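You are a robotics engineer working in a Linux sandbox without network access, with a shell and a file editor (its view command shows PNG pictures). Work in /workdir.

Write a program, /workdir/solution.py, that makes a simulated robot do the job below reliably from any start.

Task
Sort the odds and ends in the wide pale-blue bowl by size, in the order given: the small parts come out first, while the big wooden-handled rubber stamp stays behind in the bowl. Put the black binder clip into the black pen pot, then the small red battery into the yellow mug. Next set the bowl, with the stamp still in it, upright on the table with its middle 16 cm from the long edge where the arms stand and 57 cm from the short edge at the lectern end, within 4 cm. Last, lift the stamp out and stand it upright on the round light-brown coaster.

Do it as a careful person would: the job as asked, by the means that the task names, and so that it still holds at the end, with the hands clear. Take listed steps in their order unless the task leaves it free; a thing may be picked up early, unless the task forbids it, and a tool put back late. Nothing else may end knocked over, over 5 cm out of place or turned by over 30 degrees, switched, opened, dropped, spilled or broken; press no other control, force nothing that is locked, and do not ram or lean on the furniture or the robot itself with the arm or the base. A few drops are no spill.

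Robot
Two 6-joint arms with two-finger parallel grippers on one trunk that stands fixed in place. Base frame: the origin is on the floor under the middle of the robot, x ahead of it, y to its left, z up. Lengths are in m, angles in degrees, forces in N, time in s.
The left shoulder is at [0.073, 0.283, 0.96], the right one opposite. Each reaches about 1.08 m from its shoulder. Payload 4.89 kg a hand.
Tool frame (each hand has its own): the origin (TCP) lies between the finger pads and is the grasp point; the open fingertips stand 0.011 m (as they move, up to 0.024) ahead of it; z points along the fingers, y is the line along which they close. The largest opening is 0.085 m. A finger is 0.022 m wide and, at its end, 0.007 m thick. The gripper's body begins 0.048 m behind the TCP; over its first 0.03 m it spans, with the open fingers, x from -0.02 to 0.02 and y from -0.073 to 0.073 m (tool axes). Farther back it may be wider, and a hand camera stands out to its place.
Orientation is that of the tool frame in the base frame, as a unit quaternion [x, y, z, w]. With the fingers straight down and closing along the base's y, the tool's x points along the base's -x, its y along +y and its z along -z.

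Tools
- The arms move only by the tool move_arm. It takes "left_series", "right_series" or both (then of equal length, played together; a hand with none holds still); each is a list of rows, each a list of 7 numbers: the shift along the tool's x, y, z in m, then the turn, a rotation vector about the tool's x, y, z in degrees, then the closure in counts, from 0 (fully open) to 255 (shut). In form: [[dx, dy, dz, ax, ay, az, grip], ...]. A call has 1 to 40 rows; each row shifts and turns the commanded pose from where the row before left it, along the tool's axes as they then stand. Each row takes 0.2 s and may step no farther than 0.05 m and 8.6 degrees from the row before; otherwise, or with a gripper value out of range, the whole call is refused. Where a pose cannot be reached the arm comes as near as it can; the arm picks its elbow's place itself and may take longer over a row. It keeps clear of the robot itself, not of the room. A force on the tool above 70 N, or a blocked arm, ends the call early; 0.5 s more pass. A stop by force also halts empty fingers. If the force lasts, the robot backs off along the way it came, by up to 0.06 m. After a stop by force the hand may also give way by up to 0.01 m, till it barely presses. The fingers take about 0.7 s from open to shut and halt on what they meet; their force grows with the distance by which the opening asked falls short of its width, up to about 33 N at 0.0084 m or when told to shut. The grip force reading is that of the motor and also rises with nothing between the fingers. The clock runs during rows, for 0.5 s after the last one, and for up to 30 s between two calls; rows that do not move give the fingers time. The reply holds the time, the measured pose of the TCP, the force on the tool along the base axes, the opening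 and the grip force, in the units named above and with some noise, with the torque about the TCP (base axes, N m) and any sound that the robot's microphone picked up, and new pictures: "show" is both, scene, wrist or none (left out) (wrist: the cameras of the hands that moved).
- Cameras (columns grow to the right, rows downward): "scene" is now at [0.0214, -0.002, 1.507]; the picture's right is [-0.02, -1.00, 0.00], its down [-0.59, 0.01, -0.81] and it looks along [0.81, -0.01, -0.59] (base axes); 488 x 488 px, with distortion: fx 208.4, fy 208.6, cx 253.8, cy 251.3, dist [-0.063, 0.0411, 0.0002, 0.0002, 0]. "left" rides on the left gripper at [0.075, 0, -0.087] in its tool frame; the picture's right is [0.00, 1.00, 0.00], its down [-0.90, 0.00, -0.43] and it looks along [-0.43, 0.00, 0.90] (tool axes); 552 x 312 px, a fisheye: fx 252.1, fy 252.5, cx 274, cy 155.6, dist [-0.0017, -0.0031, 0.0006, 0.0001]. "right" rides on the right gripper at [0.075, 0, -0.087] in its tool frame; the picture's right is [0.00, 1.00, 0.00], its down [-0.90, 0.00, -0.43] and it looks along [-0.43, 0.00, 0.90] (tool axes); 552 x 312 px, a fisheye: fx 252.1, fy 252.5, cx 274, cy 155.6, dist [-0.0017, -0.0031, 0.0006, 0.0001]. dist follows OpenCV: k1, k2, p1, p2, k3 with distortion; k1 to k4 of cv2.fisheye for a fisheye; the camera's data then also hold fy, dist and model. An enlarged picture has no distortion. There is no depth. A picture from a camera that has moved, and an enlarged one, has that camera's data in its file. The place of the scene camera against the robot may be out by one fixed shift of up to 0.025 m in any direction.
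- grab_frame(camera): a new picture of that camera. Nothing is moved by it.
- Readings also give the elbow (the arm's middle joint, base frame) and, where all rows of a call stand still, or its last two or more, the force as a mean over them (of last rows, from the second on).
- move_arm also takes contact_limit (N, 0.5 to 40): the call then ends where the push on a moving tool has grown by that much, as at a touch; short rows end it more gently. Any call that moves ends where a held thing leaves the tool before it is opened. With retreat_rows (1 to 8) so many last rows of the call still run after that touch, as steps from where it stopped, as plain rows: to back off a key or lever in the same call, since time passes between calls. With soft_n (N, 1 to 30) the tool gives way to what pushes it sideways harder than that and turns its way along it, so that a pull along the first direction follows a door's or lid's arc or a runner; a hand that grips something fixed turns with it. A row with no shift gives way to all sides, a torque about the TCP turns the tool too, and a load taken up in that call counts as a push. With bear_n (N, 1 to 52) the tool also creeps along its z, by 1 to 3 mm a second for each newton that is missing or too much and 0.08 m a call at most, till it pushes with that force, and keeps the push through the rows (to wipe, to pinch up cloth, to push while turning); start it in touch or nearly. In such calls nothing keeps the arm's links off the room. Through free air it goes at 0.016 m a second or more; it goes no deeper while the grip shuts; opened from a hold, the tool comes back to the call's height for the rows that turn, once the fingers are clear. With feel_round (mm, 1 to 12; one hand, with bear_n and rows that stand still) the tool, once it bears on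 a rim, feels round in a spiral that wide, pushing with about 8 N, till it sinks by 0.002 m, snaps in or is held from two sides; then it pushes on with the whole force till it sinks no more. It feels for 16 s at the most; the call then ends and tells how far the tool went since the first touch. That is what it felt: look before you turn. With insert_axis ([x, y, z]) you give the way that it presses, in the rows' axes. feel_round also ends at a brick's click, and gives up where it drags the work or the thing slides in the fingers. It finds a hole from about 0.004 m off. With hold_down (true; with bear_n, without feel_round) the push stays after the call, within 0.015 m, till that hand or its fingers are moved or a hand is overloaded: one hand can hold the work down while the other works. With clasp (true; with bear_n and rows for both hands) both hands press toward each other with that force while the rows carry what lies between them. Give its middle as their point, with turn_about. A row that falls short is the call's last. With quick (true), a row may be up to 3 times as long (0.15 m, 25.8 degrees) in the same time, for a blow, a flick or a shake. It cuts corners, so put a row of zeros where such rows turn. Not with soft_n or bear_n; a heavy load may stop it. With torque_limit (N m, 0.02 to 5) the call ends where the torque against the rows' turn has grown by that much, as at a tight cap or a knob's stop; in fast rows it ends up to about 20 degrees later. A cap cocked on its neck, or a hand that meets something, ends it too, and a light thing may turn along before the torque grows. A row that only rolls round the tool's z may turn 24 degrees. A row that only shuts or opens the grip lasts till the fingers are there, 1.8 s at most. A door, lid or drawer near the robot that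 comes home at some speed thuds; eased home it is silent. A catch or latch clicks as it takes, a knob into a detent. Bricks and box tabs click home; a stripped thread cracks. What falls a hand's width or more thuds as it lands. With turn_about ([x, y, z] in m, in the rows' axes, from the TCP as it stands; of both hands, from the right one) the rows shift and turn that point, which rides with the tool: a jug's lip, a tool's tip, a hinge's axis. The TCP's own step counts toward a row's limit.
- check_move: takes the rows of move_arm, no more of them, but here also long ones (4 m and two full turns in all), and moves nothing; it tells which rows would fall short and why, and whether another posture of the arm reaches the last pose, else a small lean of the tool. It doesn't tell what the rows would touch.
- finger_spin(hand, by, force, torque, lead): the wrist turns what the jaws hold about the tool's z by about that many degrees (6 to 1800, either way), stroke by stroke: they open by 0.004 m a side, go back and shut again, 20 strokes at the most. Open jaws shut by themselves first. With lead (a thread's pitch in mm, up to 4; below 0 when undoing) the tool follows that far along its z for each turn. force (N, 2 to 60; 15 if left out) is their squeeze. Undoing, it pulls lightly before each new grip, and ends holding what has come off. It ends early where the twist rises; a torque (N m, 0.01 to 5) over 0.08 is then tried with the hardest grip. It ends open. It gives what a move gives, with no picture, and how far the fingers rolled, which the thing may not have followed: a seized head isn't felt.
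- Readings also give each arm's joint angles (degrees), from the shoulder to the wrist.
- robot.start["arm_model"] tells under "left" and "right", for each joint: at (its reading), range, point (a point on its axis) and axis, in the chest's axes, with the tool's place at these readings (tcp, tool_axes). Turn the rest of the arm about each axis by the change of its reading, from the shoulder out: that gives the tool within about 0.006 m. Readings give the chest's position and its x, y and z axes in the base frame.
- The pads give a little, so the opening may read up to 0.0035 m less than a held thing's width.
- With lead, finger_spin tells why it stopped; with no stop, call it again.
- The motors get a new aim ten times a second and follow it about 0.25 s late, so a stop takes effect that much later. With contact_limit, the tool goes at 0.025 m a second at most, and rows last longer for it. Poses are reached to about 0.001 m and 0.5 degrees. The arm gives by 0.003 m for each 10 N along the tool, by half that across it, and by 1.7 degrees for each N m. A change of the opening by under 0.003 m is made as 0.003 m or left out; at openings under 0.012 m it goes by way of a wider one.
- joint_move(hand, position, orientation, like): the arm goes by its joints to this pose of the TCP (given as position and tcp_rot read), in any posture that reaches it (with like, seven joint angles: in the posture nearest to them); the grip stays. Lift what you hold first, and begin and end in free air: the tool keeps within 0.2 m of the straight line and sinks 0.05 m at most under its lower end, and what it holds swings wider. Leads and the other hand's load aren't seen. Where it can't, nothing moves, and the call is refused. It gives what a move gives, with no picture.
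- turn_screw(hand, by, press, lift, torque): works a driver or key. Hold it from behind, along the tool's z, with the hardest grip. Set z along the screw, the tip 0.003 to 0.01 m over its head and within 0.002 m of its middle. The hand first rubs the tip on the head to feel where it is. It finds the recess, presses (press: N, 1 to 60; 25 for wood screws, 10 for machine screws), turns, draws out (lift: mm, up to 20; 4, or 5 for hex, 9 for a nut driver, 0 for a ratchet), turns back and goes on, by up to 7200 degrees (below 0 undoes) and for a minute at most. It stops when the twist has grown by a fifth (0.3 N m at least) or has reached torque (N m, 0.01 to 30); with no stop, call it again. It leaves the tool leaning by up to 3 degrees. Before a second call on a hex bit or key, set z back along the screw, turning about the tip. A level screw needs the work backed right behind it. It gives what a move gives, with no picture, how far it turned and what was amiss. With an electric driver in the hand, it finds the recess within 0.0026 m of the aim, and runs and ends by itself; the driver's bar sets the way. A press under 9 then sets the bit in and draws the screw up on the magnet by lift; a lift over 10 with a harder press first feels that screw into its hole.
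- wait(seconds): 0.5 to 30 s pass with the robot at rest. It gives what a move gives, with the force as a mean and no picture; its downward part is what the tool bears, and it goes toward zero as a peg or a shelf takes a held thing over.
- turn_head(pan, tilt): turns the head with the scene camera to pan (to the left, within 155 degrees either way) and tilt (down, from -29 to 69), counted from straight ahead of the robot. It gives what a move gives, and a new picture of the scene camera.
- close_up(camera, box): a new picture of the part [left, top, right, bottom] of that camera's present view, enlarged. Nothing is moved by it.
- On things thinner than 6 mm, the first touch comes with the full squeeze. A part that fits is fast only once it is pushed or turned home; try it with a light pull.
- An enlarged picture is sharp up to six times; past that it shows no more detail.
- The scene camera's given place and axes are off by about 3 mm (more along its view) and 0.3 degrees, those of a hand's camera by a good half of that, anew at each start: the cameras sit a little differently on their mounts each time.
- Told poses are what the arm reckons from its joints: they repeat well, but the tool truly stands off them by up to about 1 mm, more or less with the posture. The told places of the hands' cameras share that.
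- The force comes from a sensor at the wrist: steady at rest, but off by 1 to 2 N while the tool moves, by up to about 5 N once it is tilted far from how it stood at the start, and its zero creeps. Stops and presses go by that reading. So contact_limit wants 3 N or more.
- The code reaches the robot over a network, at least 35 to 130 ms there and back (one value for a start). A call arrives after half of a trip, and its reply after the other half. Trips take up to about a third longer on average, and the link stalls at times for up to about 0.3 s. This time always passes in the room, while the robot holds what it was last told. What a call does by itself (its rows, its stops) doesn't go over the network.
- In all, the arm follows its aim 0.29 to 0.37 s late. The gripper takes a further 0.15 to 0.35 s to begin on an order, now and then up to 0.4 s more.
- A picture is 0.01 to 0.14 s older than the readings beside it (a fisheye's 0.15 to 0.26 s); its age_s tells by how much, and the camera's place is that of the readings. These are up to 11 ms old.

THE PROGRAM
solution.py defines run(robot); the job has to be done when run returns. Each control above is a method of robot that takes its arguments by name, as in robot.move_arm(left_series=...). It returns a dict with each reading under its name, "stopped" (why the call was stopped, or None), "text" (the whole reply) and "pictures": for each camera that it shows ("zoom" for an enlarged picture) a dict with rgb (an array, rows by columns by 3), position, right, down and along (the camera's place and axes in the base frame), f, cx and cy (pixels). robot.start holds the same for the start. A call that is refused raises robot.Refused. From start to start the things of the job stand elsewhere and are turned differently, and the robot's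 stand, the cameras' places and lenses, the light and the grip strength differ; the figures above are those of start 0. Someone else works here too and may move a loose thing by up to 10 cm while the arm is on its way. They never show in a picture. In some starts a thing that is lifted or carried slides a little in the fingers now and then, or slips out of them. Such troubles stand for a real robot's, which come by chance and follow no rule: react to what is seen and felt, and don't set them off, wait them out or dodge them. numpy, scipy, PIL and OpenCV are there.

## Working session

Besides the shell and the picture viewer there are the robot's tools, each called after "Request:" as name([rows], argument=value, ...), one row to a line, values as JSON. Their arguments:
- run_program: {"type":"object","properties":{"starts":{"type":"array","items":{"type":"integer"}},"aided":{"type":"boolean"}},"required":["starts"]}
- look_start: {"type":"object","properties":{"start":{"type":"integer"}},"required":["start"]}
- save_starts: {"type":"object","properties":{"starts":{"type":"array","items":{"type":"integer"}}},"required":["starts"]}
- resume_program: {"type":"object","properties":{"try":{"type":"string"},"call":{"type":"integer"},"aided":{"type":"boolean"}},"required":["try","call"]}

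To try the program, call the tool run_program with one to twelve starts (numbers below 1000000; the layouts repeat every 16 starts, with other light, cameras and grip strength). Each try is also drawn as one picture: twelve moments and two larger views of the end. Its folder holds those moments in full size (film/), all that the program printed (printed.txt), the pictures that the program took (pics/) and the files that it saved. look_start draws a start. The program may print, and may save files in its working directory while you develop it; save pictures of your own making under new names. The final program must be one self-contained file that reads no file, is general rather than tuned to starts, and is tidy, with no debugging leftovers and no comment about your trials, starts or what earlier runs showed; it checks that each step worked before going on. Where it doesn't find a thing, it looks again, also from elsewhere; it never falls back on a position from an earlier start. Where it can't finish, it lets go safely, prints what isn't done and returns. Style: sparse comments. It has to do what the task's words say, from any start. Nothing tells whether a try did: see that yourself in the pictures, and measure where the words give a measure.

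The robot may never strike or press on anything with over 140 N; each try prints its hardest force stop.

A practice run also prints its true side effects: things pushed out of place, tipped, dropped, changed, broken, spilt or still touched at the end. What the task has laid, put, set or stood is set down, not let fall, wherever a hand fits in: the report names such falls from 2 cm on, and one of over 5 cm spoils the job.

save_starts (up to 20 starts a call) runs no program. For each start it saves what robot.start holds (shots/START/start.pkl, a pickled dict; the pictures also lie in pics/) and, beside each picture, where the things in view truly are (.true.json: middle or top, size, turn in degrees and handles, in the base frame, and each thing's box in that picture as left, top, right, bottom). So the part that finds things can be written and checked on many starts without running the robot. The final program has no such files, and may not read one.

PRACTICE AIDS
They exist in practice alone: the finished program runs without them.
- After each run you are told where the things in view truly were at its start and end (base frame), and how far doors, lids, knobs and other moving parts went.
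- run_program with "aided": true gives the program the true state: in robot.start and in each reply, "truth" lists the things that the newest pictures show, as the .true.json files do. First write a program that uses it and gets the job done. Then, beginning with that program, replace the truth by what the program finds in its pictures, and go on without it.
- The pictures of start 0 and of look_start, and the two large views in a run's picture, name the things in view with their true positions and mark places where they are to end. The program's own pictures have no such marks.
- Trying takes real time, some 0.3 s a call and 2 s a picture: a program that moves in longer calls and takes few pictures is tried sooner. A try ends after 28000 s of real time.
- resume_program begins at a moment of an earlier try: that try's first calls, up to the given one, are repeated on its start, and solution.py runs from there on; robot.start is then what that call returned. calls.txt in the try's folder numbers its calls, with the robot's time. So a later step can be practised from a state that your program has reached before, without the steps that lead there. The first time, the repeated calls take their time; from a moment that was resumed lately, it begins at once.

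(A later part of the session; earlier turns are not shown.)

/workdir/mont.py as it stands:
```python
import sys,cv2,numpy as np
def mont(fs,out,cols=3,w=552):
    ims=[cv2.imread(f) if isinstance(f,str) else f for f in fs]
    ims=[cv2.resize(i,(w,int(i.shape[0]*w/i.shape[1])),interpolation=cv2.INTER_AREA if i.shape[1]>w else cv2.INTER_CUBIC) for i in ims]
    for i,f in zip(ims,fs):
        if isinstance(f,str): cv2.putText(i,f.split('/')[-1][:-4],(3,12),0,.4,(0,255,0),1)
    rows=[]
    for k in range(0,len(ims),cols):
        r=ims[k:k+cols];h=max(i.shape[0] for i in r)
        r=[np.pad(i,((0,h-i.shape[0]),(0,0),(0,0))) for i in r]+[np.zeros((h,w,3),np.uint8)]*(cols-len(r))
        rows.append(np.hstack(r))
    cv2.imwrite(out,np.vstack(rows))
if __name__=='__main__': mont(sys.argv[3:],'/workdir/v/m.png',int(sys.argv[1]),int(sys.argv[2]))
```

View /workdir/v/m.png

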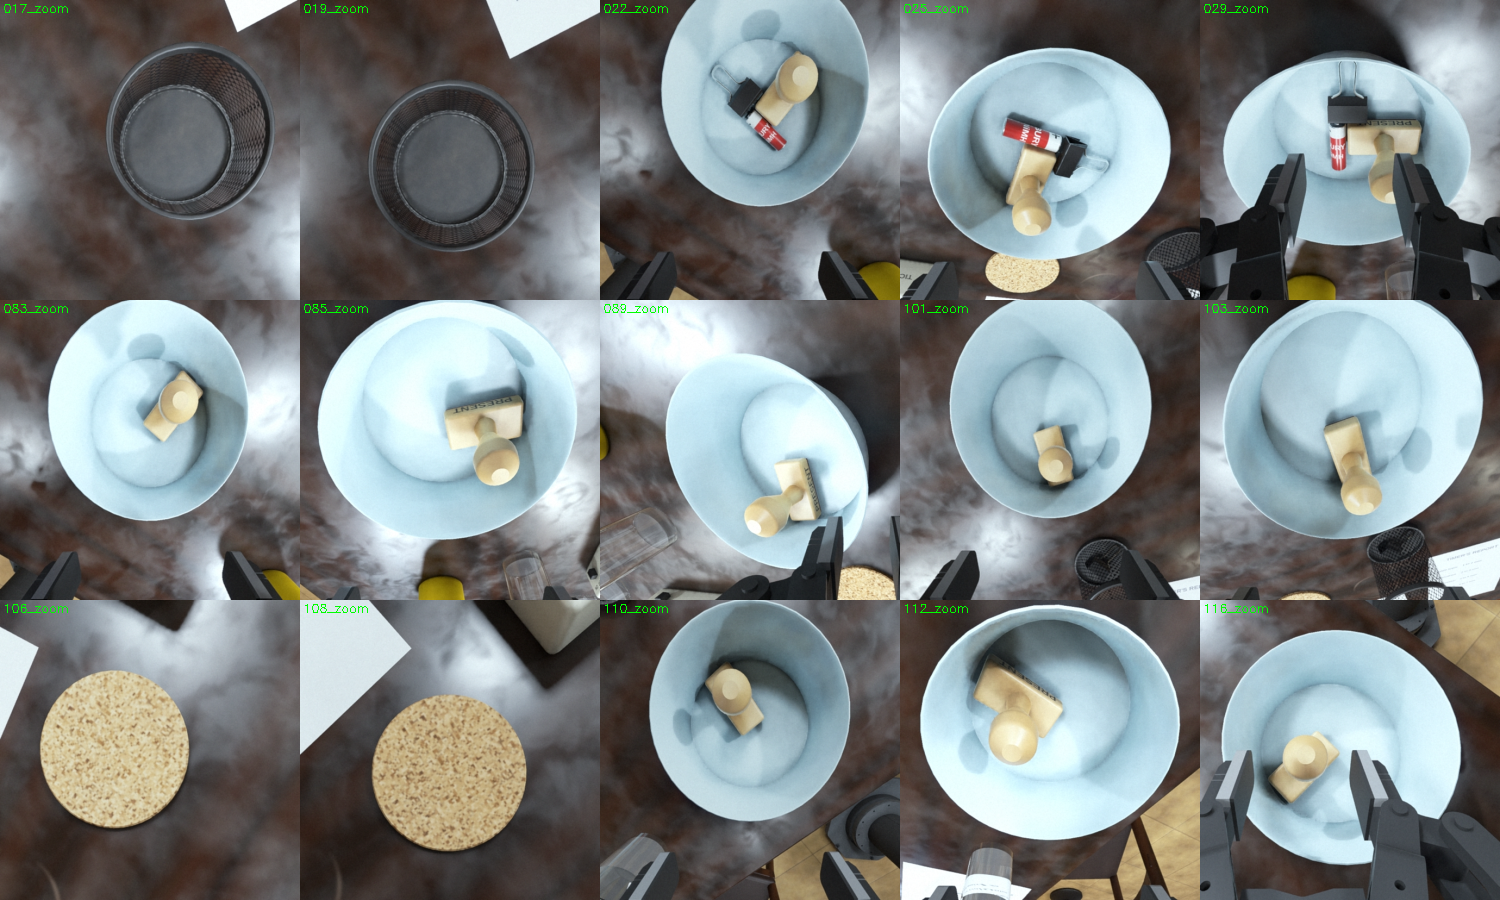

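Request:
run_program(starts=[136,137,138,139,140,141,142,143,144,145,146,147])

```text
start 136: the program ran to its end; ended at 255 s after 107 calls; force stops 0; side effects: none; picture: runs/034_start136/film.png
truly, at the start (base frame, m): binder clip middle [0.85, 0.138, 0.762], turned -1.0 degrees; pen pot middle [0.933, 0.262, 0.799], turned 176.0 degrees; rechargeable cell middle [0.841, 0.084, 0.761], turned 0.0 degrees; mug middle [0.749, -0.347, 0.797], turned -110.0 degrees; rinsing bowl middle [0.85, 0.1, 0.783], turned 0.0 degrees; meeting table top [0.94, -0.143, 0.75], turned 0.0 degrees; rubber stamp middle [0.881, 0.095, 0.792], turned 0.0 degrees; coaster middle [1.04, 0.105, 0.753], turned 0.0 degrees
truly, at the end (base frame, m): binder clip middle [0.934, 0.268, 0.762], turned 15.0 degrees; pen pot middle [0.933, 0.262, 0.799], turned 176.0 degrees; rechargeable cell middle [0.76, -0.327, 0.764], turned -31.0 degrees; mug middle [0.749, -0.347, 0.797], turned -109.0 degrees; rinsing bowl middle [0.731, 0.313, 0.783], turned 6.0 degrees; meeting table top [0.94, -0.143, 0.75], turned 0.0 degrees; rubber stamp middle [1.04, 0.105, 0.794], turned 40.0 degrees; coaster middle [1.04, 0.105, 0.753], turned 0.0 degrees; water glass middle [0.71, 0.53, 0.81], turned 0.0 degrees
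truly, parts that move: phone stopwatch key slides from 0 (shut) to 1 (open) mm: -0 at the start, -0 to -0 on the way, -0 at the end; speech length dial turns from 0 (shut) to 180 (open) degrees: 0 at the start, 0 to 0 on the way, 0 at the end; start and stop key slides from 0 (shut) to 2 (open) mm: -0 at the start, -0 to -0 on the way, -0 at the end; reset key slides from 0 (shut) to 2 (open) mm: -0 at the start, -0 to -0 on the way, -0 at the end; bell plunger slides from 0 (shut) to 6 (open) mm: -0 at the start, -0 to -0 on the way, -0 at the end
All done.

start 137: the program ran to its end; ended at 262 s after 105 calls; force stops 0; side effects: none; picture: runs/034_start137/film.png
truly, at the start (base frame, m): binder clip middle [0.85, 0.038, 0.762], turned -1.0 degrees; pen pot middle [0.952, 0.395, 0.799], turned -69.0 degrees; rechargeable cell middle [0.841, -0.016, 0.761], turned 0.0 degrees; mug middle [0.745, -0.168, 0.797], turned 115.0 degrees; rinsing bowl middle [0.85, 0.0, 0.783], turned 0.0 degrees; meeting table top [0.94, -0.243, 0.75], turned 0.0 degrees; rubber stamp middle [0.881, -0.005, 0.792], turned 0.0 degrees; coaster middle [0.94, 0.157, 0.753], turned 8.0 degrees; water glass middle [0.71, 0.43, 0.81], turned 0.0 degrees; agenda middle [0.71, 0.582, 0.75], its own corners [[0.612, 0.499, 0.751], [0.821, 0.517, 0.75], [0.808, 0.665, 0.75], [0.599, 0.647, 0.75]], 100% lying open
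truly, at the end (base frame, m): binder clip middle [0.948, 0.402, 0.762], turned 22.0 degrees; pen pot middle [0.952, 0.395, 0.799], turned -69.0 degrees; rechargeable cell middle [0.744, -0.185, 0.764], turned 30.0 degrees; mug middle [0.745, -0.168, 0.797], turned 115.0 degrees; rinsing bowl middle [0.74, 0.214, 0.783], turned 0.0 degrees; meeting table top [0.94, -0.243, 0.75], turned 0.0 degrees; rubber stamp middle [0.94, 0.156, 0.794], turned -31.0 degrees; coaster middle [0.94, 0.157, 0.753], turned 8.0 degrees; water glass middle [0.71, 0.43, 0.81], turned 0.0 degrees
truly, parts that move: phone stopwatch key slides from 0 (shut) to 1 (open) mm: -0 at the start, -0 to -0 on the way, -0 at the end; speech length dial turns from 0 (shut) to 180 (open) degrees: 0 at the start, 0 to 0 on the way, 0 at the end; timer power switch slides from 0 (shut) to 12 (open) mm: 0 at the start, 0 to 0 on the way, 0 at the end; reset key slides from 0 (shut) to 2 (open) mm: -0 at the start, -0 to -0 on the way, -0 at the end
All done.

start 138: the program ran to its end; ended at 796 s after 305 calls; force stops 0; side effects: none; picture: runs/034_start138/film.png
truly, at the start (base frame, m): binder clip middle [0.8, 0.088, 0.762], turned -1.0 degrees; pen pot middle [0.871, 0.413, 0.799], turned -19.0 degrees; rechargeable cell middle [0.791, 0.034, 0.761], turned 0.0 degrees; mug middle [0.654, -0.33, 0.797], turned 77.0 degrees; rinsing bowl middle [0.8, 0.05, 0.783], turned 0.0 degrees; meeting table top [0.89, -0.192, 0.75], turned 0.0 degrees; rubber stamp middle [0.831, 0.045, 0.792], turned 0.0 degrees; coaster middle [0.966, 0.086, 0.753], turned 0.0 degrees; water glass middle [0.66, 0.48, 0.81], turned 0.0 degrees; tall glass middle [0.88, -0.2,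 0.825], turned 0.0 degrees
truly, at the end (base frame, m): binder clip middle [0.866, 0.408, 0.762], turned 96.0 degrees; pen pot middle [0.872, 0.41, 0.799], turned -20.0 degrees; rechargeable cell middle [0.664, -0.353, 0.764], turned 157.0 degrees; mug middle [0.654, -0.33, 0.797], turned 77.0 degrees; rinsing bowl middle [0.694, 0.256, 0.783], turned -4.0 degrees; meeting table top [0.89, -0.192, 0.75], turned 0.0 degrees; rubber stamp middle [0.967, 0.084, 0.794], turned 10.0 degrees; coaster middle [0.966, 0.086, 0.753], turned 0.0 degrees; water glass middle [0.66, 0.48, 0.81], turned 0.0 degrees; agenda middle [0.66, 0.632, 0.75], its own corners [[0.562, 0.549, 0.751], [0.771, 0.567, 0.75], [0.758, 0.715, 0.75], [0.549, 0.697, 0.75]], 100% lying open
truly, parts that move: phone stopwatch key slides from 0 (shut) to 1 (open) mm: -0 at the start, -0 to -0 on the way, -0 at the end; speech length dial turns from 0 (shut) to 180 (open) degrees: 0 at the start, 0 to 0 on the way, 0 at the end; timer power switch slides from 0 (shut) to 12 (open) mm: 0 at the start, 0 to 0 on the way, 0 at the end; start and stop key slides from 0 (shut) to 2 (open) mm: -0 at the start, -0 to -0 on the way, -0 at the end; reset key slides from 0 (shut) to 2 (open) mm: -0 at the start, -0 to -0 on the way, -0 at the end
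All done.

start 139: the program ran to its end; ended at 274 s after 117 calls; force stops 0; side effects: none; picture: runs/034_start139/film.png
truly, at the start (base frame, m): binder clip middle [0.8, 0.088, 0.762], turned -1.0 degrees; pen pot middle [0.864, 0.421, 0.799], turned -22.0 degrees; rechargeable cell middle [0.791, 0.034, 0.761], turned 0.0 degrees; mug middle [0.672, -0.12, 0.797], turned -11.0 degrees; rinsing bowl middle [0.8, 0.05, 0.783], turned 0.0 degrees; meeting table top [0.89, -0.192, 0.75], turned 0.0 degrees; rubber stamp middle [0.831, 0.045, 0.792], turned 0.0 degrees; coaster middle [0.987, 0.114, 0.753], turned 163.0 degrees; water glass middle [0.66, 0.48, 0.81], turned 0.0 degrees; agenda middle [0.66, 0.632, 0.75], its own corners [[0.562, 0.549, 0.751], [0.771, 0.567, 0.75], [0.758, 0.715, 0.75], [0.549, 0.697, 0.75]], 100% lying open; sugar sachet middle [0.815, 0.575, 0.752], turned -35.0 degrees
truly, at the end (base frame, m): binder clip middle [0.858, 0.427, 0.762], turned 27.0 degrees; pen pot middle [0.863, 0.42, 0.799], turned -22.0 degrees; rechargeable cell middle [0.653, -0.117, 0.764], turned -12.0 degrees; mug middle [0.672, -0.12, 0.797], turned -11.0 degrees; rinsing bowl middle [0.696, 0.255, 0.783], turned -5.0 degrees; meeting table top [0.89, -0.192, 0.75], turned 0.0 degrees; rubber stamp middle [0.987, 0.111, 0.794], turned -1.0 degrees; coaster middle [0.987, 0.114, 0.753], turned 163.0 degrees; water glass middle [0.66, 0.48, 0.81], turned 0.0 degrees; agenda middle [0.66, 0.632, 0.75], its own corners [[0.562, 0.549, 0.751], [0.771, 0.567, 0.75], [0.758, 0.715, 0.75], [0.549, 0.697, 0.75]], 100% lying open
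truly, parts that move: phone stopwatch key slides from 0 (shut) to 1 (open) mm: -0 at the start, -0 to -0 on the way, -0 at the end; speech length dial turns from 0 (shut) to 180 (open) degrees: 0 at the start, 0 to 0 on the way, 0 at the end; start and stop key slides from 0 (shut) to 2 (open) mm: -0 at the start, -0 to -0 on the way, -0 at the end; timer power switch slides from 0 (shut) to 12 (open) mm: 0 at the start, 0 to 0 on the way, 0 at the end; reset key slides from 0 (shut) to 2 (open) mm: -0 at the start, -0 to -0 on the way, -0 at the end
All done.

start 140: the program ran to its end; ended at 248 s after 105 calls; force stops 0; side effects: none; picture: runs/034_start140/film.png
truly, at the start (base frame, m): binder clip middle [0.8, 0.088, 0.762], turned -1.0 degrees; pen pot middle [0.846, 0.479, 0.799], turned 35.0 degrees; rechargeable cell middle [0.791, 0.034, 0.761], turned 0.0 degrees; mug middle [0.743, -0.118, 0.797], turned 120.0 degrees; rinsing bowl middle [0.8, 0.05, 0.783], turned 0.0 degrees; meeting table top [0.89, -0.192, 0.75], turned 0.0 degrees; rubber stamp middle [0.831, 0.045, 0.792], turned 0.0 degrees; coaster middle [0.982, 0.14, 0.753], turned -126.0 degrees; water glass middle [0.66, 0.48, 0.81], turned 0.0 degrees
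truly, at the end (base frame, m): binder clip middle [0.844, 0.481, 0.762], turned 25.0 degrees; pen pot middle [0.846, 0.479, 0.799], turned 35.0 degrees; rechargeable cell middle [0.741, -0.138, 0.764], turned -157.0 degrees; mug middle [0.743, -0.118, 0.797], turned 120.0 degrees; rinsing bowl middle [0.69, 0.264, 0.783], turned 1.0 degrees; meeting table top [0.89, -0.192, 0.75], turned 0.0 degrees; rubber stamp middle [0.982, 0.141, 0.794], turned 2.0 degrees; coaster middle [0.982, 0.14, 0.753], turned -126.0 degrees; water glass middle [0.66, 0.48, 0.81], turned 0.0 degrees; agenda middle [0.66, 0.632, 0.75], its own corners [[0.562, 0.549, 0.751], [0.771, 0.567, 0.75], [0.758, 0.715, 0.75], [0.549, 0.697, 0.75]], 100% lying open
truly, parts that move: phone stopwatch key slides from 0 (shut) to 1 (open) mm: -0 at the start, -0 to -0 on the way, -0 at the end; speech length dial turns from 0 (shut) to 180 (open) degrees: 0 at the start, 0 to 0 on the way, 0 at the end; start and stop key slides from 0 (shut) to 2 (open) mm: -0 at the start, -0 to -0 on the way, -0 at the end; timer power switch slides from 0 (shut) to 12 (open) mm: 0 at the start, 0 to 0 on the way, 0 at the end
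All done.

start 141: the program ran to its end; ended at 244 s after 105 calls; force stops 0; side effects: none; picture: runs/034_start141/film.png
truly, at the start (base frame, m): binder clip middle [0.8, 0.088, 0.762], turned -1.0 degrees; pen pot middle [0.891, 0.395, 0.799], turned -112.0 degrees; rechargeable cell middle [0.791, 0.034, 0.761], turned 0.0 degrees; mug middle [0.732, -0.161, 0.797], turned 18.0 degrees; rinsing bowl middle [0.8, 0.05, 0.783], turned 0.0 degrees; meeting table top [0.89, -0.192, 0.75], turned 0.0 degrees; rubber stamp middle [0.831, 0.045, 0.792], turned 0.0 degrees; coaster middle [0.987, 0.168, 0.753], turned -97.0 degrees; water glass middle [0.66, 0.48, 0.81], turned 0.0 degrees
truly, at the end (base frame, m): binder clip middle [0.888, 0.399, 0.762], turned 34.0 degrees; pen pot middle [0.89, 0.394, 0.799], turned -112.0 degrees; rechargeable cell middle [0.719, -0.166, 0.764], turned -30.0 degrees; mug middle [0.732, -0.162, 0.797], turned 18.0 degrees; rinsing bowl middle [0.696, 0.26, 0.783], turned -4.0 degrees; meeting table top [0.89, -0.192, 0.75], turned 0.0 degrees; rubber stamp middle [0.987, 0.166, 0.794], turned -11.0 degrees; coaster middle [0.987, 0.168, 0.753], turned -97.0 degrees; water glass middle [0.66, 0.48, 0.81], turned 0.0 degrees; agenda middle [0.66, 0.632, 0.75], its own corners [[0.562, 0.549, 0.751], [0.771, 0.567, 0.75], [0.758, 0.715, 0.75], [0.549, 0.697, 0.75]], 100% lying open
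truly, parts that move: phone stopwatch key slides from 0 (shut) to 1 (open) mm: -0 at the start, -0 to -0 on the way, -0 at the end; speech length dial turns from 0 (shut) to 180 (open) degrees: 0 at the start, 0 to 0 on the way, 0 at the end; start and stop key slides from 0 (shut) to 2 (open) mm: -0 at the start, -0 to -0 on the way, -0 at the end; reset key slides from 0 (shut) to 2 (open) mm: -0 at the start, -0 to -0 on the way, -0 at the end; timer power switch slides from 0 (shut) to 12 (open) mm: 0 at the start, 0 to 0 on the way, 0 at the end
All done.

start 142: the program ran to its end; ended at 1923 s after 677 calls; force stops 0; side effects: none; picture: runs/034_start142/film.png
truly, at the start (base frame, m): binder clip middle [0.85, 0.038, 0.762], turned -1.0 degrees; pen pot middle [0.822, 0.39, 0.799], turned 33.0 degrees; rechargeable cell middle [0.841, -0.016, 0.761], turned 0.0 degrees; mug middle [0.756, -0.377, 0.797], turned 97.0 degrees; rinsing bowl middle [0.85, 0.0, 0.783], turned 0.0 degrees; meeting table top [0.94, -0.243, 0.75], turned 0.0 degrees; rubber stamp middle [0.881, -0.005, 0.792], turned 0.0 degrees; coaster middle [0.982, 0.171, 0.753], turned -40.0 degrees; water glass middle [0.71, 0.43, 0.81], turned 0.0 degrees
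truly, at the end (base frame, m): binder clip middle [0.817, 0.392, 0.762], turned 33.0 degrees; pen pot middle [0.82, 0.388, 0.799], turned 33.0 degrees; rechargeable cell middle [0.833, -0.055, 0.779], turned 62.0 degrees; mug middle [0.756, -0.377, 0.797], turned 97.0 degrees; rinsing bowl middle [0.849, -0.003, 0.783], turned 1.0 degrees; meeting table top [0.94, -0.243, 0.75], turned 0.0 degrees; rubber stamp middle [0.88, -0.007, 0.792], turned 1.0 degrees; coaster middle [0.982, 0.171, 0.753], turned -40.0 degrees; water glass middle [0.71, 0.43, 0.81], turned 0.0 degrees
truly, parts that move: phone stopwatch key slides from 0 (shut) to 1 (open) mm: -0 at the start, -0 to -0 on the way, -0 at the end; speech length dial turns from 0 (shut) to 180 (open) degrees: 0 at the start, 0 to 0 on the way, 0 at the end; start and stop key slides from 0 (shut) to 2 (open) mm: -0 at the start, -0 to -0 on the way, -0 at the end; reset key slides from 0 (shut) to 2 (open) mm: -0 at the start, -0 to -0 on the way, -0 at the end; timer power switch slides from 0 (shut) to 12 (open) mm: 0 at the start, 0 to 0 on the way, 0 at the end; orange microphone switch slides from 0 (shut) to 10 (open) mm: -0 at the start, -0 to -0 on the way, -0 at the end; bell plunger slides from 0 (shut) to 6 (open) mm: -0 at the start, -0 to -0 on the way, -0 at the end
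Stopped: the battery could not be moved.
Not done: the battery is not in the mug; the bowl is not in its place; the stamp does not stand on the coaster.

start 143: the program ran to its end; ended at 249 s after 108 calls; force stops 0; side effects: none; picture: runs/034_start143/film.png
truly, at the start (base frame, m): binder clip middle [0.8, 0.088, 0.762], turned -1.0 degrees; pen pot middle [0.804, 0.435, 0.799], turned -146.0 degrees; rechargeable cell middle [0.791, 0.034, 0.761], turned 0.0 degrees; mug middle [0.581, -0.283, 0.797], turned -159.0 degrees; rinsing bowl middle [0.8, 0.05, 0.783], turned 0.0 degrees; meeting table top [0.89, -0.192, 0.75], turned 0.0 degrees; rubber stamp middle [0.831, 0.045, 0.792], turned 0.0 degrees; coaster middle [0.98, 0.197, 0.753], turned -59.0 degrees; water glass middle [0.66, 0.48, 0.81], turned 0.0 degrees; tall glass middle [0.88, -0.2, 0.825], turned 0.0 degrees
truly, at the end (base frame, m): binder clip middle [0.799, 0.442, 0.762], turned 30.0 degrees; pen pot middle [0.804, 0.435, 0.799], turned -146.0 degrees; rechargeable cell middle [0.6, -0.271, 0.764], turned -31.0 degrees; mug middle [0.581, -0.284, 0.797], turned -159.0 degrees; rinsing bowl middle [0.694, 0.261, 0.783], turned -4.0 degrees; meeting table top [0.89, -0.192, 0.75], turned 0.0 degrees; rubber stamp middle [0.981, 0.199, 0.794], turned 0.0 degrees; coaster middle [0.98, 0.197, 0.753], turned -59.0 degrees; water glass middle [0.66, 0.48, 0.81], turned 0.0 degrees; agenda middle [0.66, 0.632, 0.75], its own corners [[0.562, 0.549, 0.751], [0.771, 0.567, 0.75], [0.758, 0.715, 0.75], [0.549, 0.697, 0.75]], 100% lying open
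truly, parts that move: phone stopwatch key slides from 0 (shut) to 1 (open) mm: -0 at the start, -0 to -0 on the way, -0 at the end; speech length dial turns from 0 (shut) to 180 (open) degrees: 0 at the start, 0 to 0 on the way, 0 at the end; start and stop key slides from 0 (shut) to 2 (open) mm: -0 at the start, -0 to -0 on the way, -0 at the end; timer power switch slides from 0 (shut) to 12 (open) mm: 0 at the start, 0 to 0 on the way, 0 at the end; reset key slides from 0 (shut) to 2 (open) mm: -0 at the start, -0 to -0 on the way, -0 at the end
All done.

start 144: the program ran to its end; ended at 255 s after 105 calls; force stops 0; side effects: none; picture: runs/034_start144/film.png
truly, at the start (base frame, m): binder clip middle [0.85, 0.038, 0.762], turned -1.0 degrees; pen pot middle [0.936, 0.173, 0.799], turned -68.0 degrees; rechargeable cell middle [0.841, -0.016, 0.761], turned 0.0 degrees; mug middle [0.743, -0.335, 0.797], turned -32.0 degrees; rinsing bowl middle [0.85, 0.0, 0.783], turned 0.0 degrees; meeting table top [0.94, -0.243, 0.75], turned 0.0 degrees; rubber stamp middle [0.881, -0.005, 0.792], turned 0.0 degrees; coaster middle [1.028, 0.041, 0.753], turned -114.0 degrees; water glass middle [0.71, 0.43, 0.81], turned 0.0 degrees
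truly, at the end (base frame, m): binder clip middle [0.932, 0.176, 0.762], turned 51.0 degrees; pen pot middle [0.935, 0.172, 0.799], turned -67.0 degrees; rechargeable cell middle [0.733, -0.323, 0.764], turned -32.0 degrees; mug middle [0.743, -0.335, 0.797], turned -32.0 degrees; rinsing bowl middle [0.74, 0.212, 0.783], turned -1.0 degrees; meeting table top [0.94, -0.243, 0.75], turned 0.0 degrees; rubber stamp middle [1.027, 0.039, 0.794], turned 101.0 degrees; coaster middle [1.028, 0.041, 0.753], turned -114.0 degrees; water glass middle [0.71, 0.43, 0.81], turned 0.0 degrees
truly, parts that move: phone stopwatch key slides from 0 (shut) to 1 (open) mm: -0 at the start, -0 to -0 on the way, -0 at the end; speech length dial turns from 0 (shut) to 180 (open) degrees: 0 at the start, 0 to 0 on the way, 0 at the end; timer power switch slides from 0 (shut) to 12 (open) mm: 0 at the start, 0 to 0 on the way, 0 at the end
All done.

start 145: the program ran to its end; ended at 257 s after 105 calls; force stops 0; side effects: none; picture: runs/034_start145/film.png
truly, at the start (base frame, m): binder clip middle [0.85, 0.038, 0.762], turned -1.0 degrees; pen pot middle [0.936, 0.223, 0.799], turned -140.0 degrees; rechargeable cell middle [0.841, -0.016, 0.761], turned 0.0 degrees; mug middle [0.777, -0.301, 0.797], turned -142.0 degrees; rinsing bowl middle [0.85, 0.0, 0.783], turned 0.0 degrees; meeting table top [0.94, -0.243, 0.75], turned 0.0 degrees; rubber stamp middle [0.881, -0.005, 0.792], turned 0.0 degrees; coaster middle [1.032, 0.036, 0.753], turned 173.0 degrees; water glass middle [0.71, 0.43, 0.81], turned 0.0 degrees; tall glass middle [0.93, -0.25, 0.825], turned 0.0 degrees
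truly, at the end (base frame, m): binder clip middle [0.934, 0.231, 0.762], turned 36.0 degrees; pen pot middle [0.936, 0.223, 0.799], turned -140.0 degrees; mug middle [0.777, -0.304, 0.797], turned -141.0 degrees; rinsing bowl middle [0.739, 0.212, 0.783], turned 0.0 degrees; meeting table top [0.94, -0.243, 0.75], turned 0.0 degrees; rubber stamp middle [1.034, 0.036, 0.794], turned 100.0 degrees; coaster middle [1.032, 0.036, 0.753], turned 173.0 degrees; water glass middle [0.71, 0.43, 0.81], turned 0.0 degrees
truly, parts that move: phone stopwatch key slides from 0 (shut) to 1 (open) mm: -0 at the start, -0 to -0 on the way, -0 at the end; speech length dial turns from 0 (shut) to 180 (open) degrees: 0 at the start, 0 to 0 on the way, 0 at the end; timer power switch slides from 0 (shut) to 12 (open) mm: 0 at the start, 0 to 0 on the way, 0 at the end
All done.

start 146: the program ran to its end; ended at 260 s after 104 calls; force stops 0; side effects: none; picture: runs/034_start146/film.png
truly, at the start (base frame, m): binder clip middle [0.8, 0.088, 0.762], turned -1.0 degrees; pen pot middle [0.968, 0.235, 0.799], turned -48.0 degrees; rechargeable cell middle [0.791, 0.034, 0.761], turned 0.0 degrees; mug middle [0.644, -0.323, 0.797], turned -44.0 degrees; rinsing bowl middle [0.8, 0.05, 0.783], turned 0.0 degrees; meeting table top [0.89, -0.192, 0.75], turned 0.0 degrees; rubber stamp middle [0.831, 0.045, 0.792], turned 0.0 degrees; coaster middle [0.97, 0.101, 0.753], turned 71.0 degrees; water glass middle [0.66, 0.48, 0.81], turned 0.0 degrees
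truly, at the end (base frame, m): binder clip middle [0.961, 0.241, 0.762], turned 27.0 degrees; pen pot middle [0.965, 0.236, 0.799], turned -50.0 degrees; rechargeable cell middle [0.63, -0.317, 0.764], turned -30.0 degrees; mug middle [0.644, -0.324, 0.797], turned -44.0 degrees; rinsing bowl middle [0.694, 0.262, 0.783], turned -3.0 degrees; meeting table top [0.89, -0.192, 0.75], turned 0.0 degrees; rubber stamp middle [0.97, 0.1, 0.794], turned -31.0 degrees; coaster middle [0.97, 0.101, 0.753], turned 71.0 degrees; water glass middle [0.66, 0.48, 0.81], turned 0.0 degrees; agenda middle [0.66, 0.632, 0.75], its own corners [[0.562, 0.549, 0.751], [0.771, 0.567, 0.75], [0.758, 0.715, 0.75], [0.549, 0.697, 0.75]], 100% lying open
truly, parts that move: phone stopwatch key slides from 0 (shut) to 1 (open) mm: -0 at the start, -0 to -0 on the way, -0 at the end; speech length dial turns from 0 (shut) to 180 (open) degrees: 0 at the start, 0 to 0 on the way, 0 at the end; start and stop key slides from 0 (shut) to 2 (open) mm: -0 at the start, -0 to -0 on the way, -0 at the end; timer power switch slides from 0 (shut) to 12 (open) mm: 0 at the start, 0 to 0 on the way, 0 at the end; reset key slides from 0 (shut) to 2 (open) mm: -0 at the start, -0 to -0 on the way, -0 at the end
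All done.

start 147: the program ran to its end; ended at 386 s after 157 calls; force stops 0; side effects: none; picture: runs/034_start147/film.png
truly, at the start (base frame, m): binder clip middle [0.75, 0.138, 0.762], turned -1.0 degrees; pen pot middle [0.837, 0.418, 0.799], turned 93.0 degrees; rechargeable cell middle [0.741, 0.084, 0.761], turned 0.0 degrees; mug middle [0.669, -0.093, 0.797], turned -98.0 degrees; rinsing bowl middle [0.75, 0.1, 0.783], turned 0.0 degrees; meeting table top [0.84, -0.143, 0.75], turned 0.0 degrees; rubber stamp middle [0.781, 0.095, 0.792], turned 0.0 degrees; coaster middle [0.931, 0.188, 0.753], turned -173.0 degrees; water glass middle [0.61, 0.53, 0.81], turned 0.0 degrees
truly, at the end (base frame, m): binder clip middle [0.831, 0.423, 0.762], turned 31.0 degrees; pen pot middle [0.835, 0.416, 0.799], turned 93.0 degrees; rechargeable cell middle [0.678, -0.08, 0.764], turned 23.0 degrees; mug middle [0.669, -0.093, 0.797], turned -98.0 degrees; rinsing bowl middle [0.646, 0.312, 0.783], turned 3.0 degrees; meeting table top [0.84, -0.143, 0.75], turned 0.0 degrees; rubber stamp middle [0.932, 0.187, 0.794], turned -30.0 degrees; coaster middle [0.931, 0.188, 0.753], turned -173.0 degrees; water glass middle [0.61, 0.53, 0.81], turned 0.0 degrees; bell plunger middle [0.6, -0.75, 0.809], slid to -0.0 (shut 0.0, open 0.006); agenda middle [0.61, 0.682, 0.75], its own corners [[0.512, 0.599, 0.751], [0.721, 0.617, 0.75], [0.708, 0.765, 0.75], [0.499, 0.747, 0.75]], 100% lying open
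truly, parts that move: bell plunger slides from 0 (shut) to 6 (open) mm: -0 at the start, -0 to -0 on the way, -0 at the end; phone stopwatch key slides from 0 (shut) to 1 (open) mm: -0 at the start, -0 to -0 on the way, -0 at the end; speech length dial turns from 0 (shut) to 180 (open) degrees: 0 at the start, 0 to 0 on the way, 0 at the end; start and stop key slides from 0 (shut) to 2 (open) mm: -0 at the start, -0 to -0 on the way, -0 at the end; timer power switch slides from 0 (shut) to 12 (open) mm: 0 at the start, 0 to 0 on the way, 0 at the end; reset key slides from 0 (shut) to 2 (open) mm: -0 at the start, -0 to -0 on the way, -0 at the end
All done.
```

View /workdir/runs/033_start135/film.png

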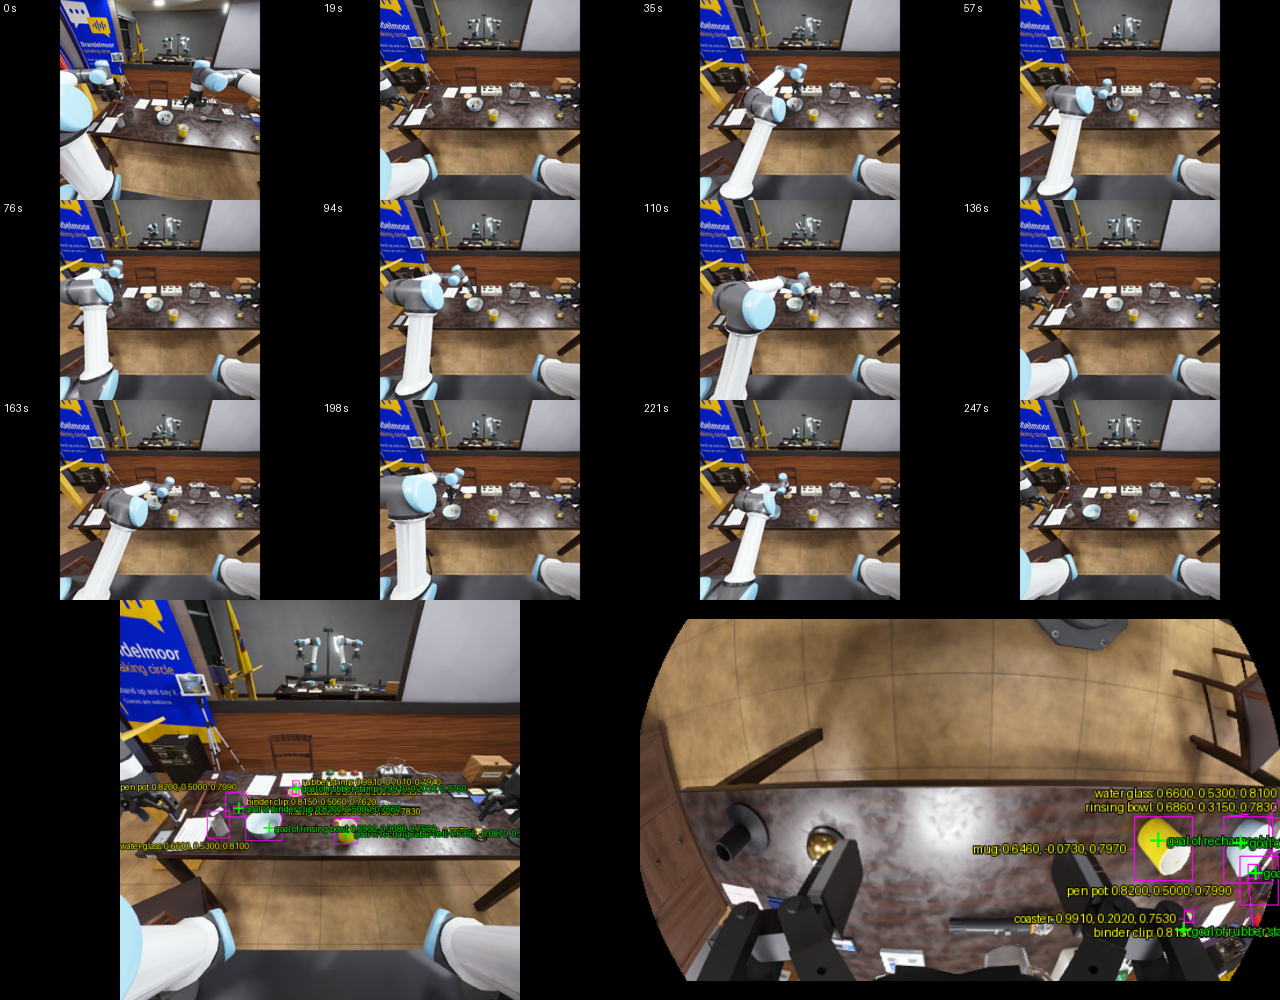

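```bash
cd /workdir; P=runs/034_start142/pics; ls $P/*_zoom.png | wc -l; python mont.py 8 200 $(ls $P/*_zoom.png | sed -n 13,68p)
```

```text
233
```

View /workdir/v/m.png

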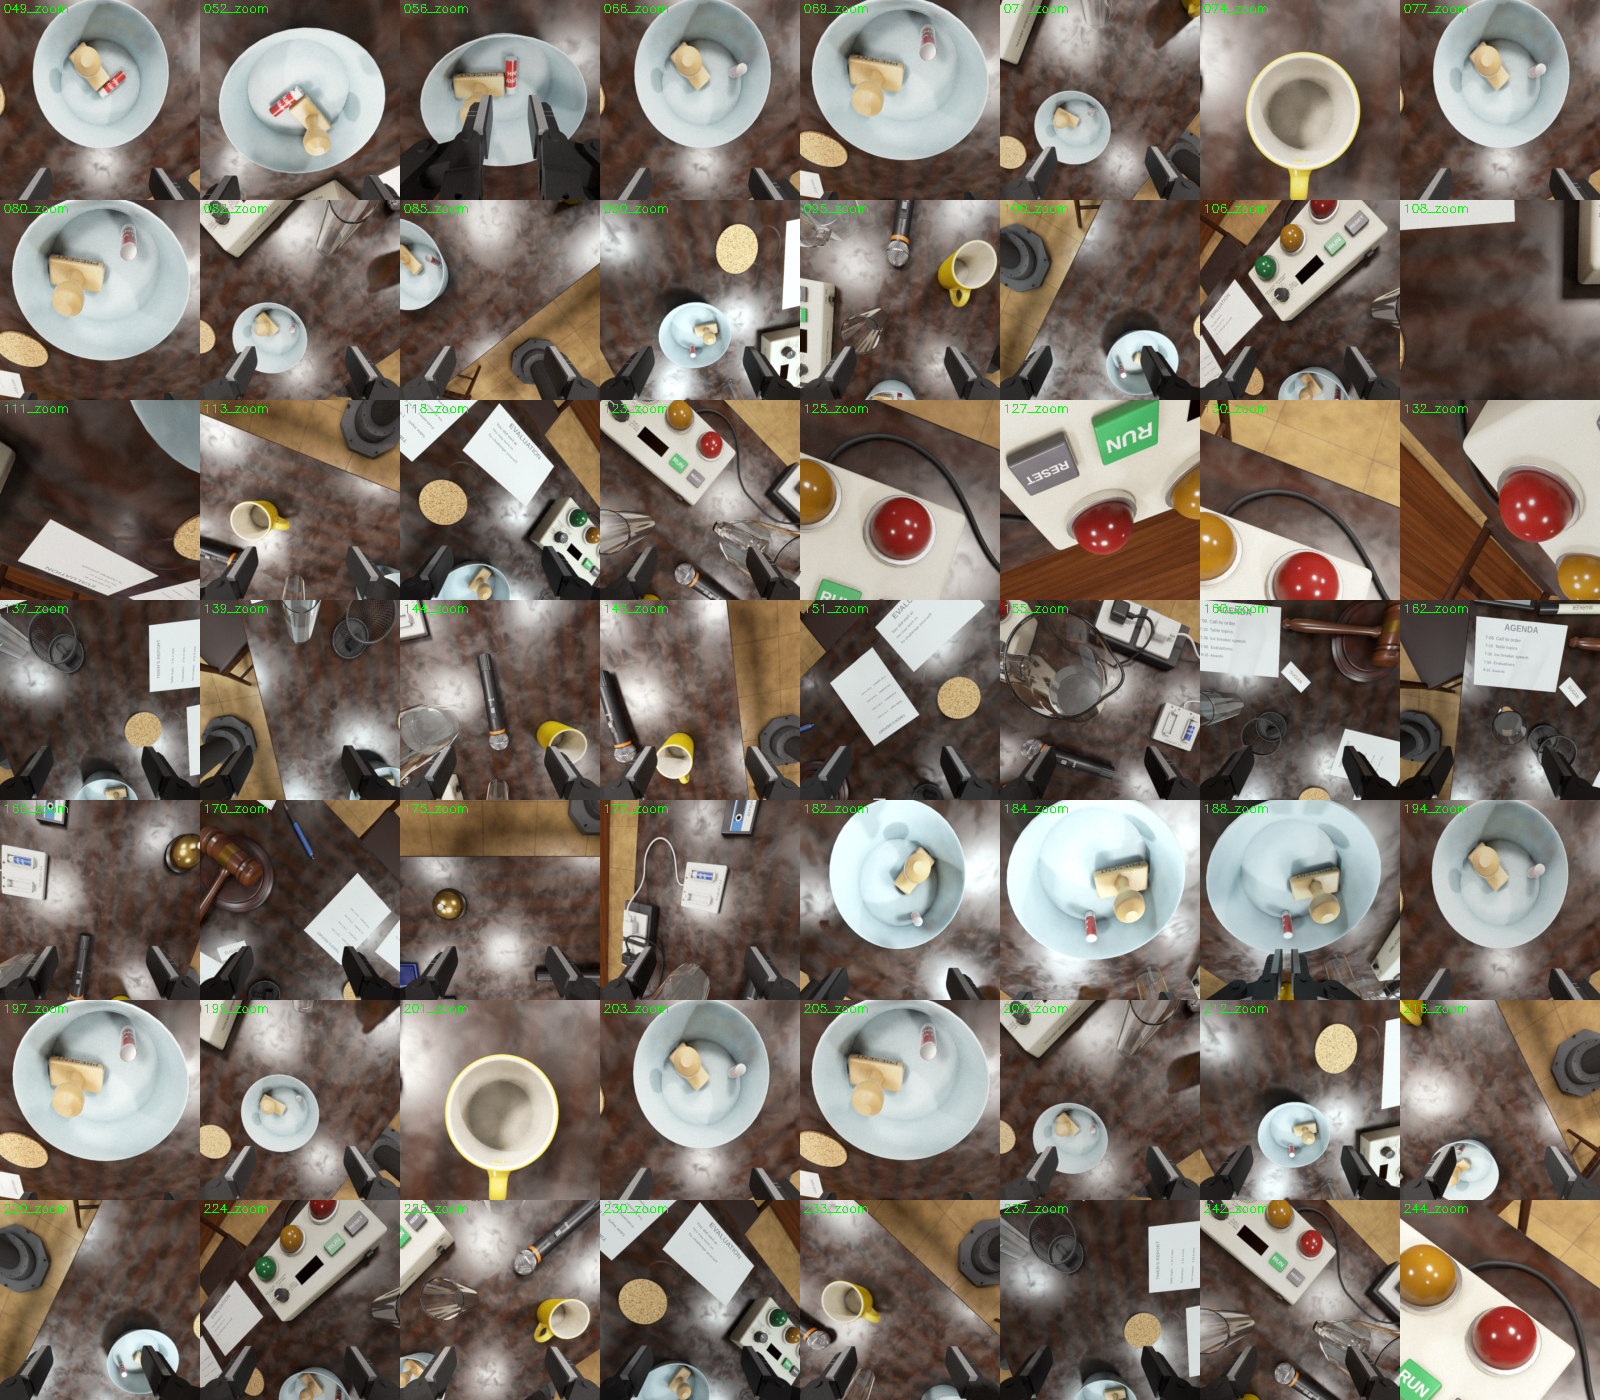

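```bash
cd /workdir && P=runs/034_start142/pics; python mont.py 3 520 $P/{066,069,182,184,188}_zoom.png $(ls $P/*_zoom.png | tail -1); sed -n '40,60p;140,165p' runs/034_start142/calls.txt | tr '\n' ';'
```

```text
40 102.7 s move_arm;41 108.1 s move_arm;42 108.2 s close_up;43 113.3 s move_arm;44 116.1 s move_arm;45 118.6 s move_arm;46 120.5 s move_arm;47 122.0 s move_arm;48 123.8 s move_arm;49 127.0 s move_arm;50 127.2 s close_up;51 130.4 s move_arm;52 130.5 s close_up;53 135.4 s move_arm;54 135.6 s close_up;55 139.4 s move_arm;56 139.5 s close_up;57 143.3 s move_arm;58 144.7 s move_arm;59 144.8 s close_up;60 147.9 s move_arm;140 368.0 s move_arm;141 368.1 s close_up;142 373.0 s move_arm;143 373.1 s close_up;144 378.4 s move_arm;145 383.6 s move_arm;146 384.9 s move_arm;147 385.1 s close_up;148 388.2 s move_arm;149 388.4 s close_up;150 420.3 s move_arm;151 422.3 s move_arm;152 422.4 s close_up;153 426.0 s move_arm;154 428.2 s move_arm;155 430.2 s move_arm;156 435.6 s move_arm;157 440.8 s move_arm;158 440.9 s close_up;159 444.1 s move_arm;160 444.2 s close_up;161 449.1 s move_arm;162 449.2 s close_up;163 453.3 s move_arm;164 453.4 s close_up;165 457.2 s move_arm;
```

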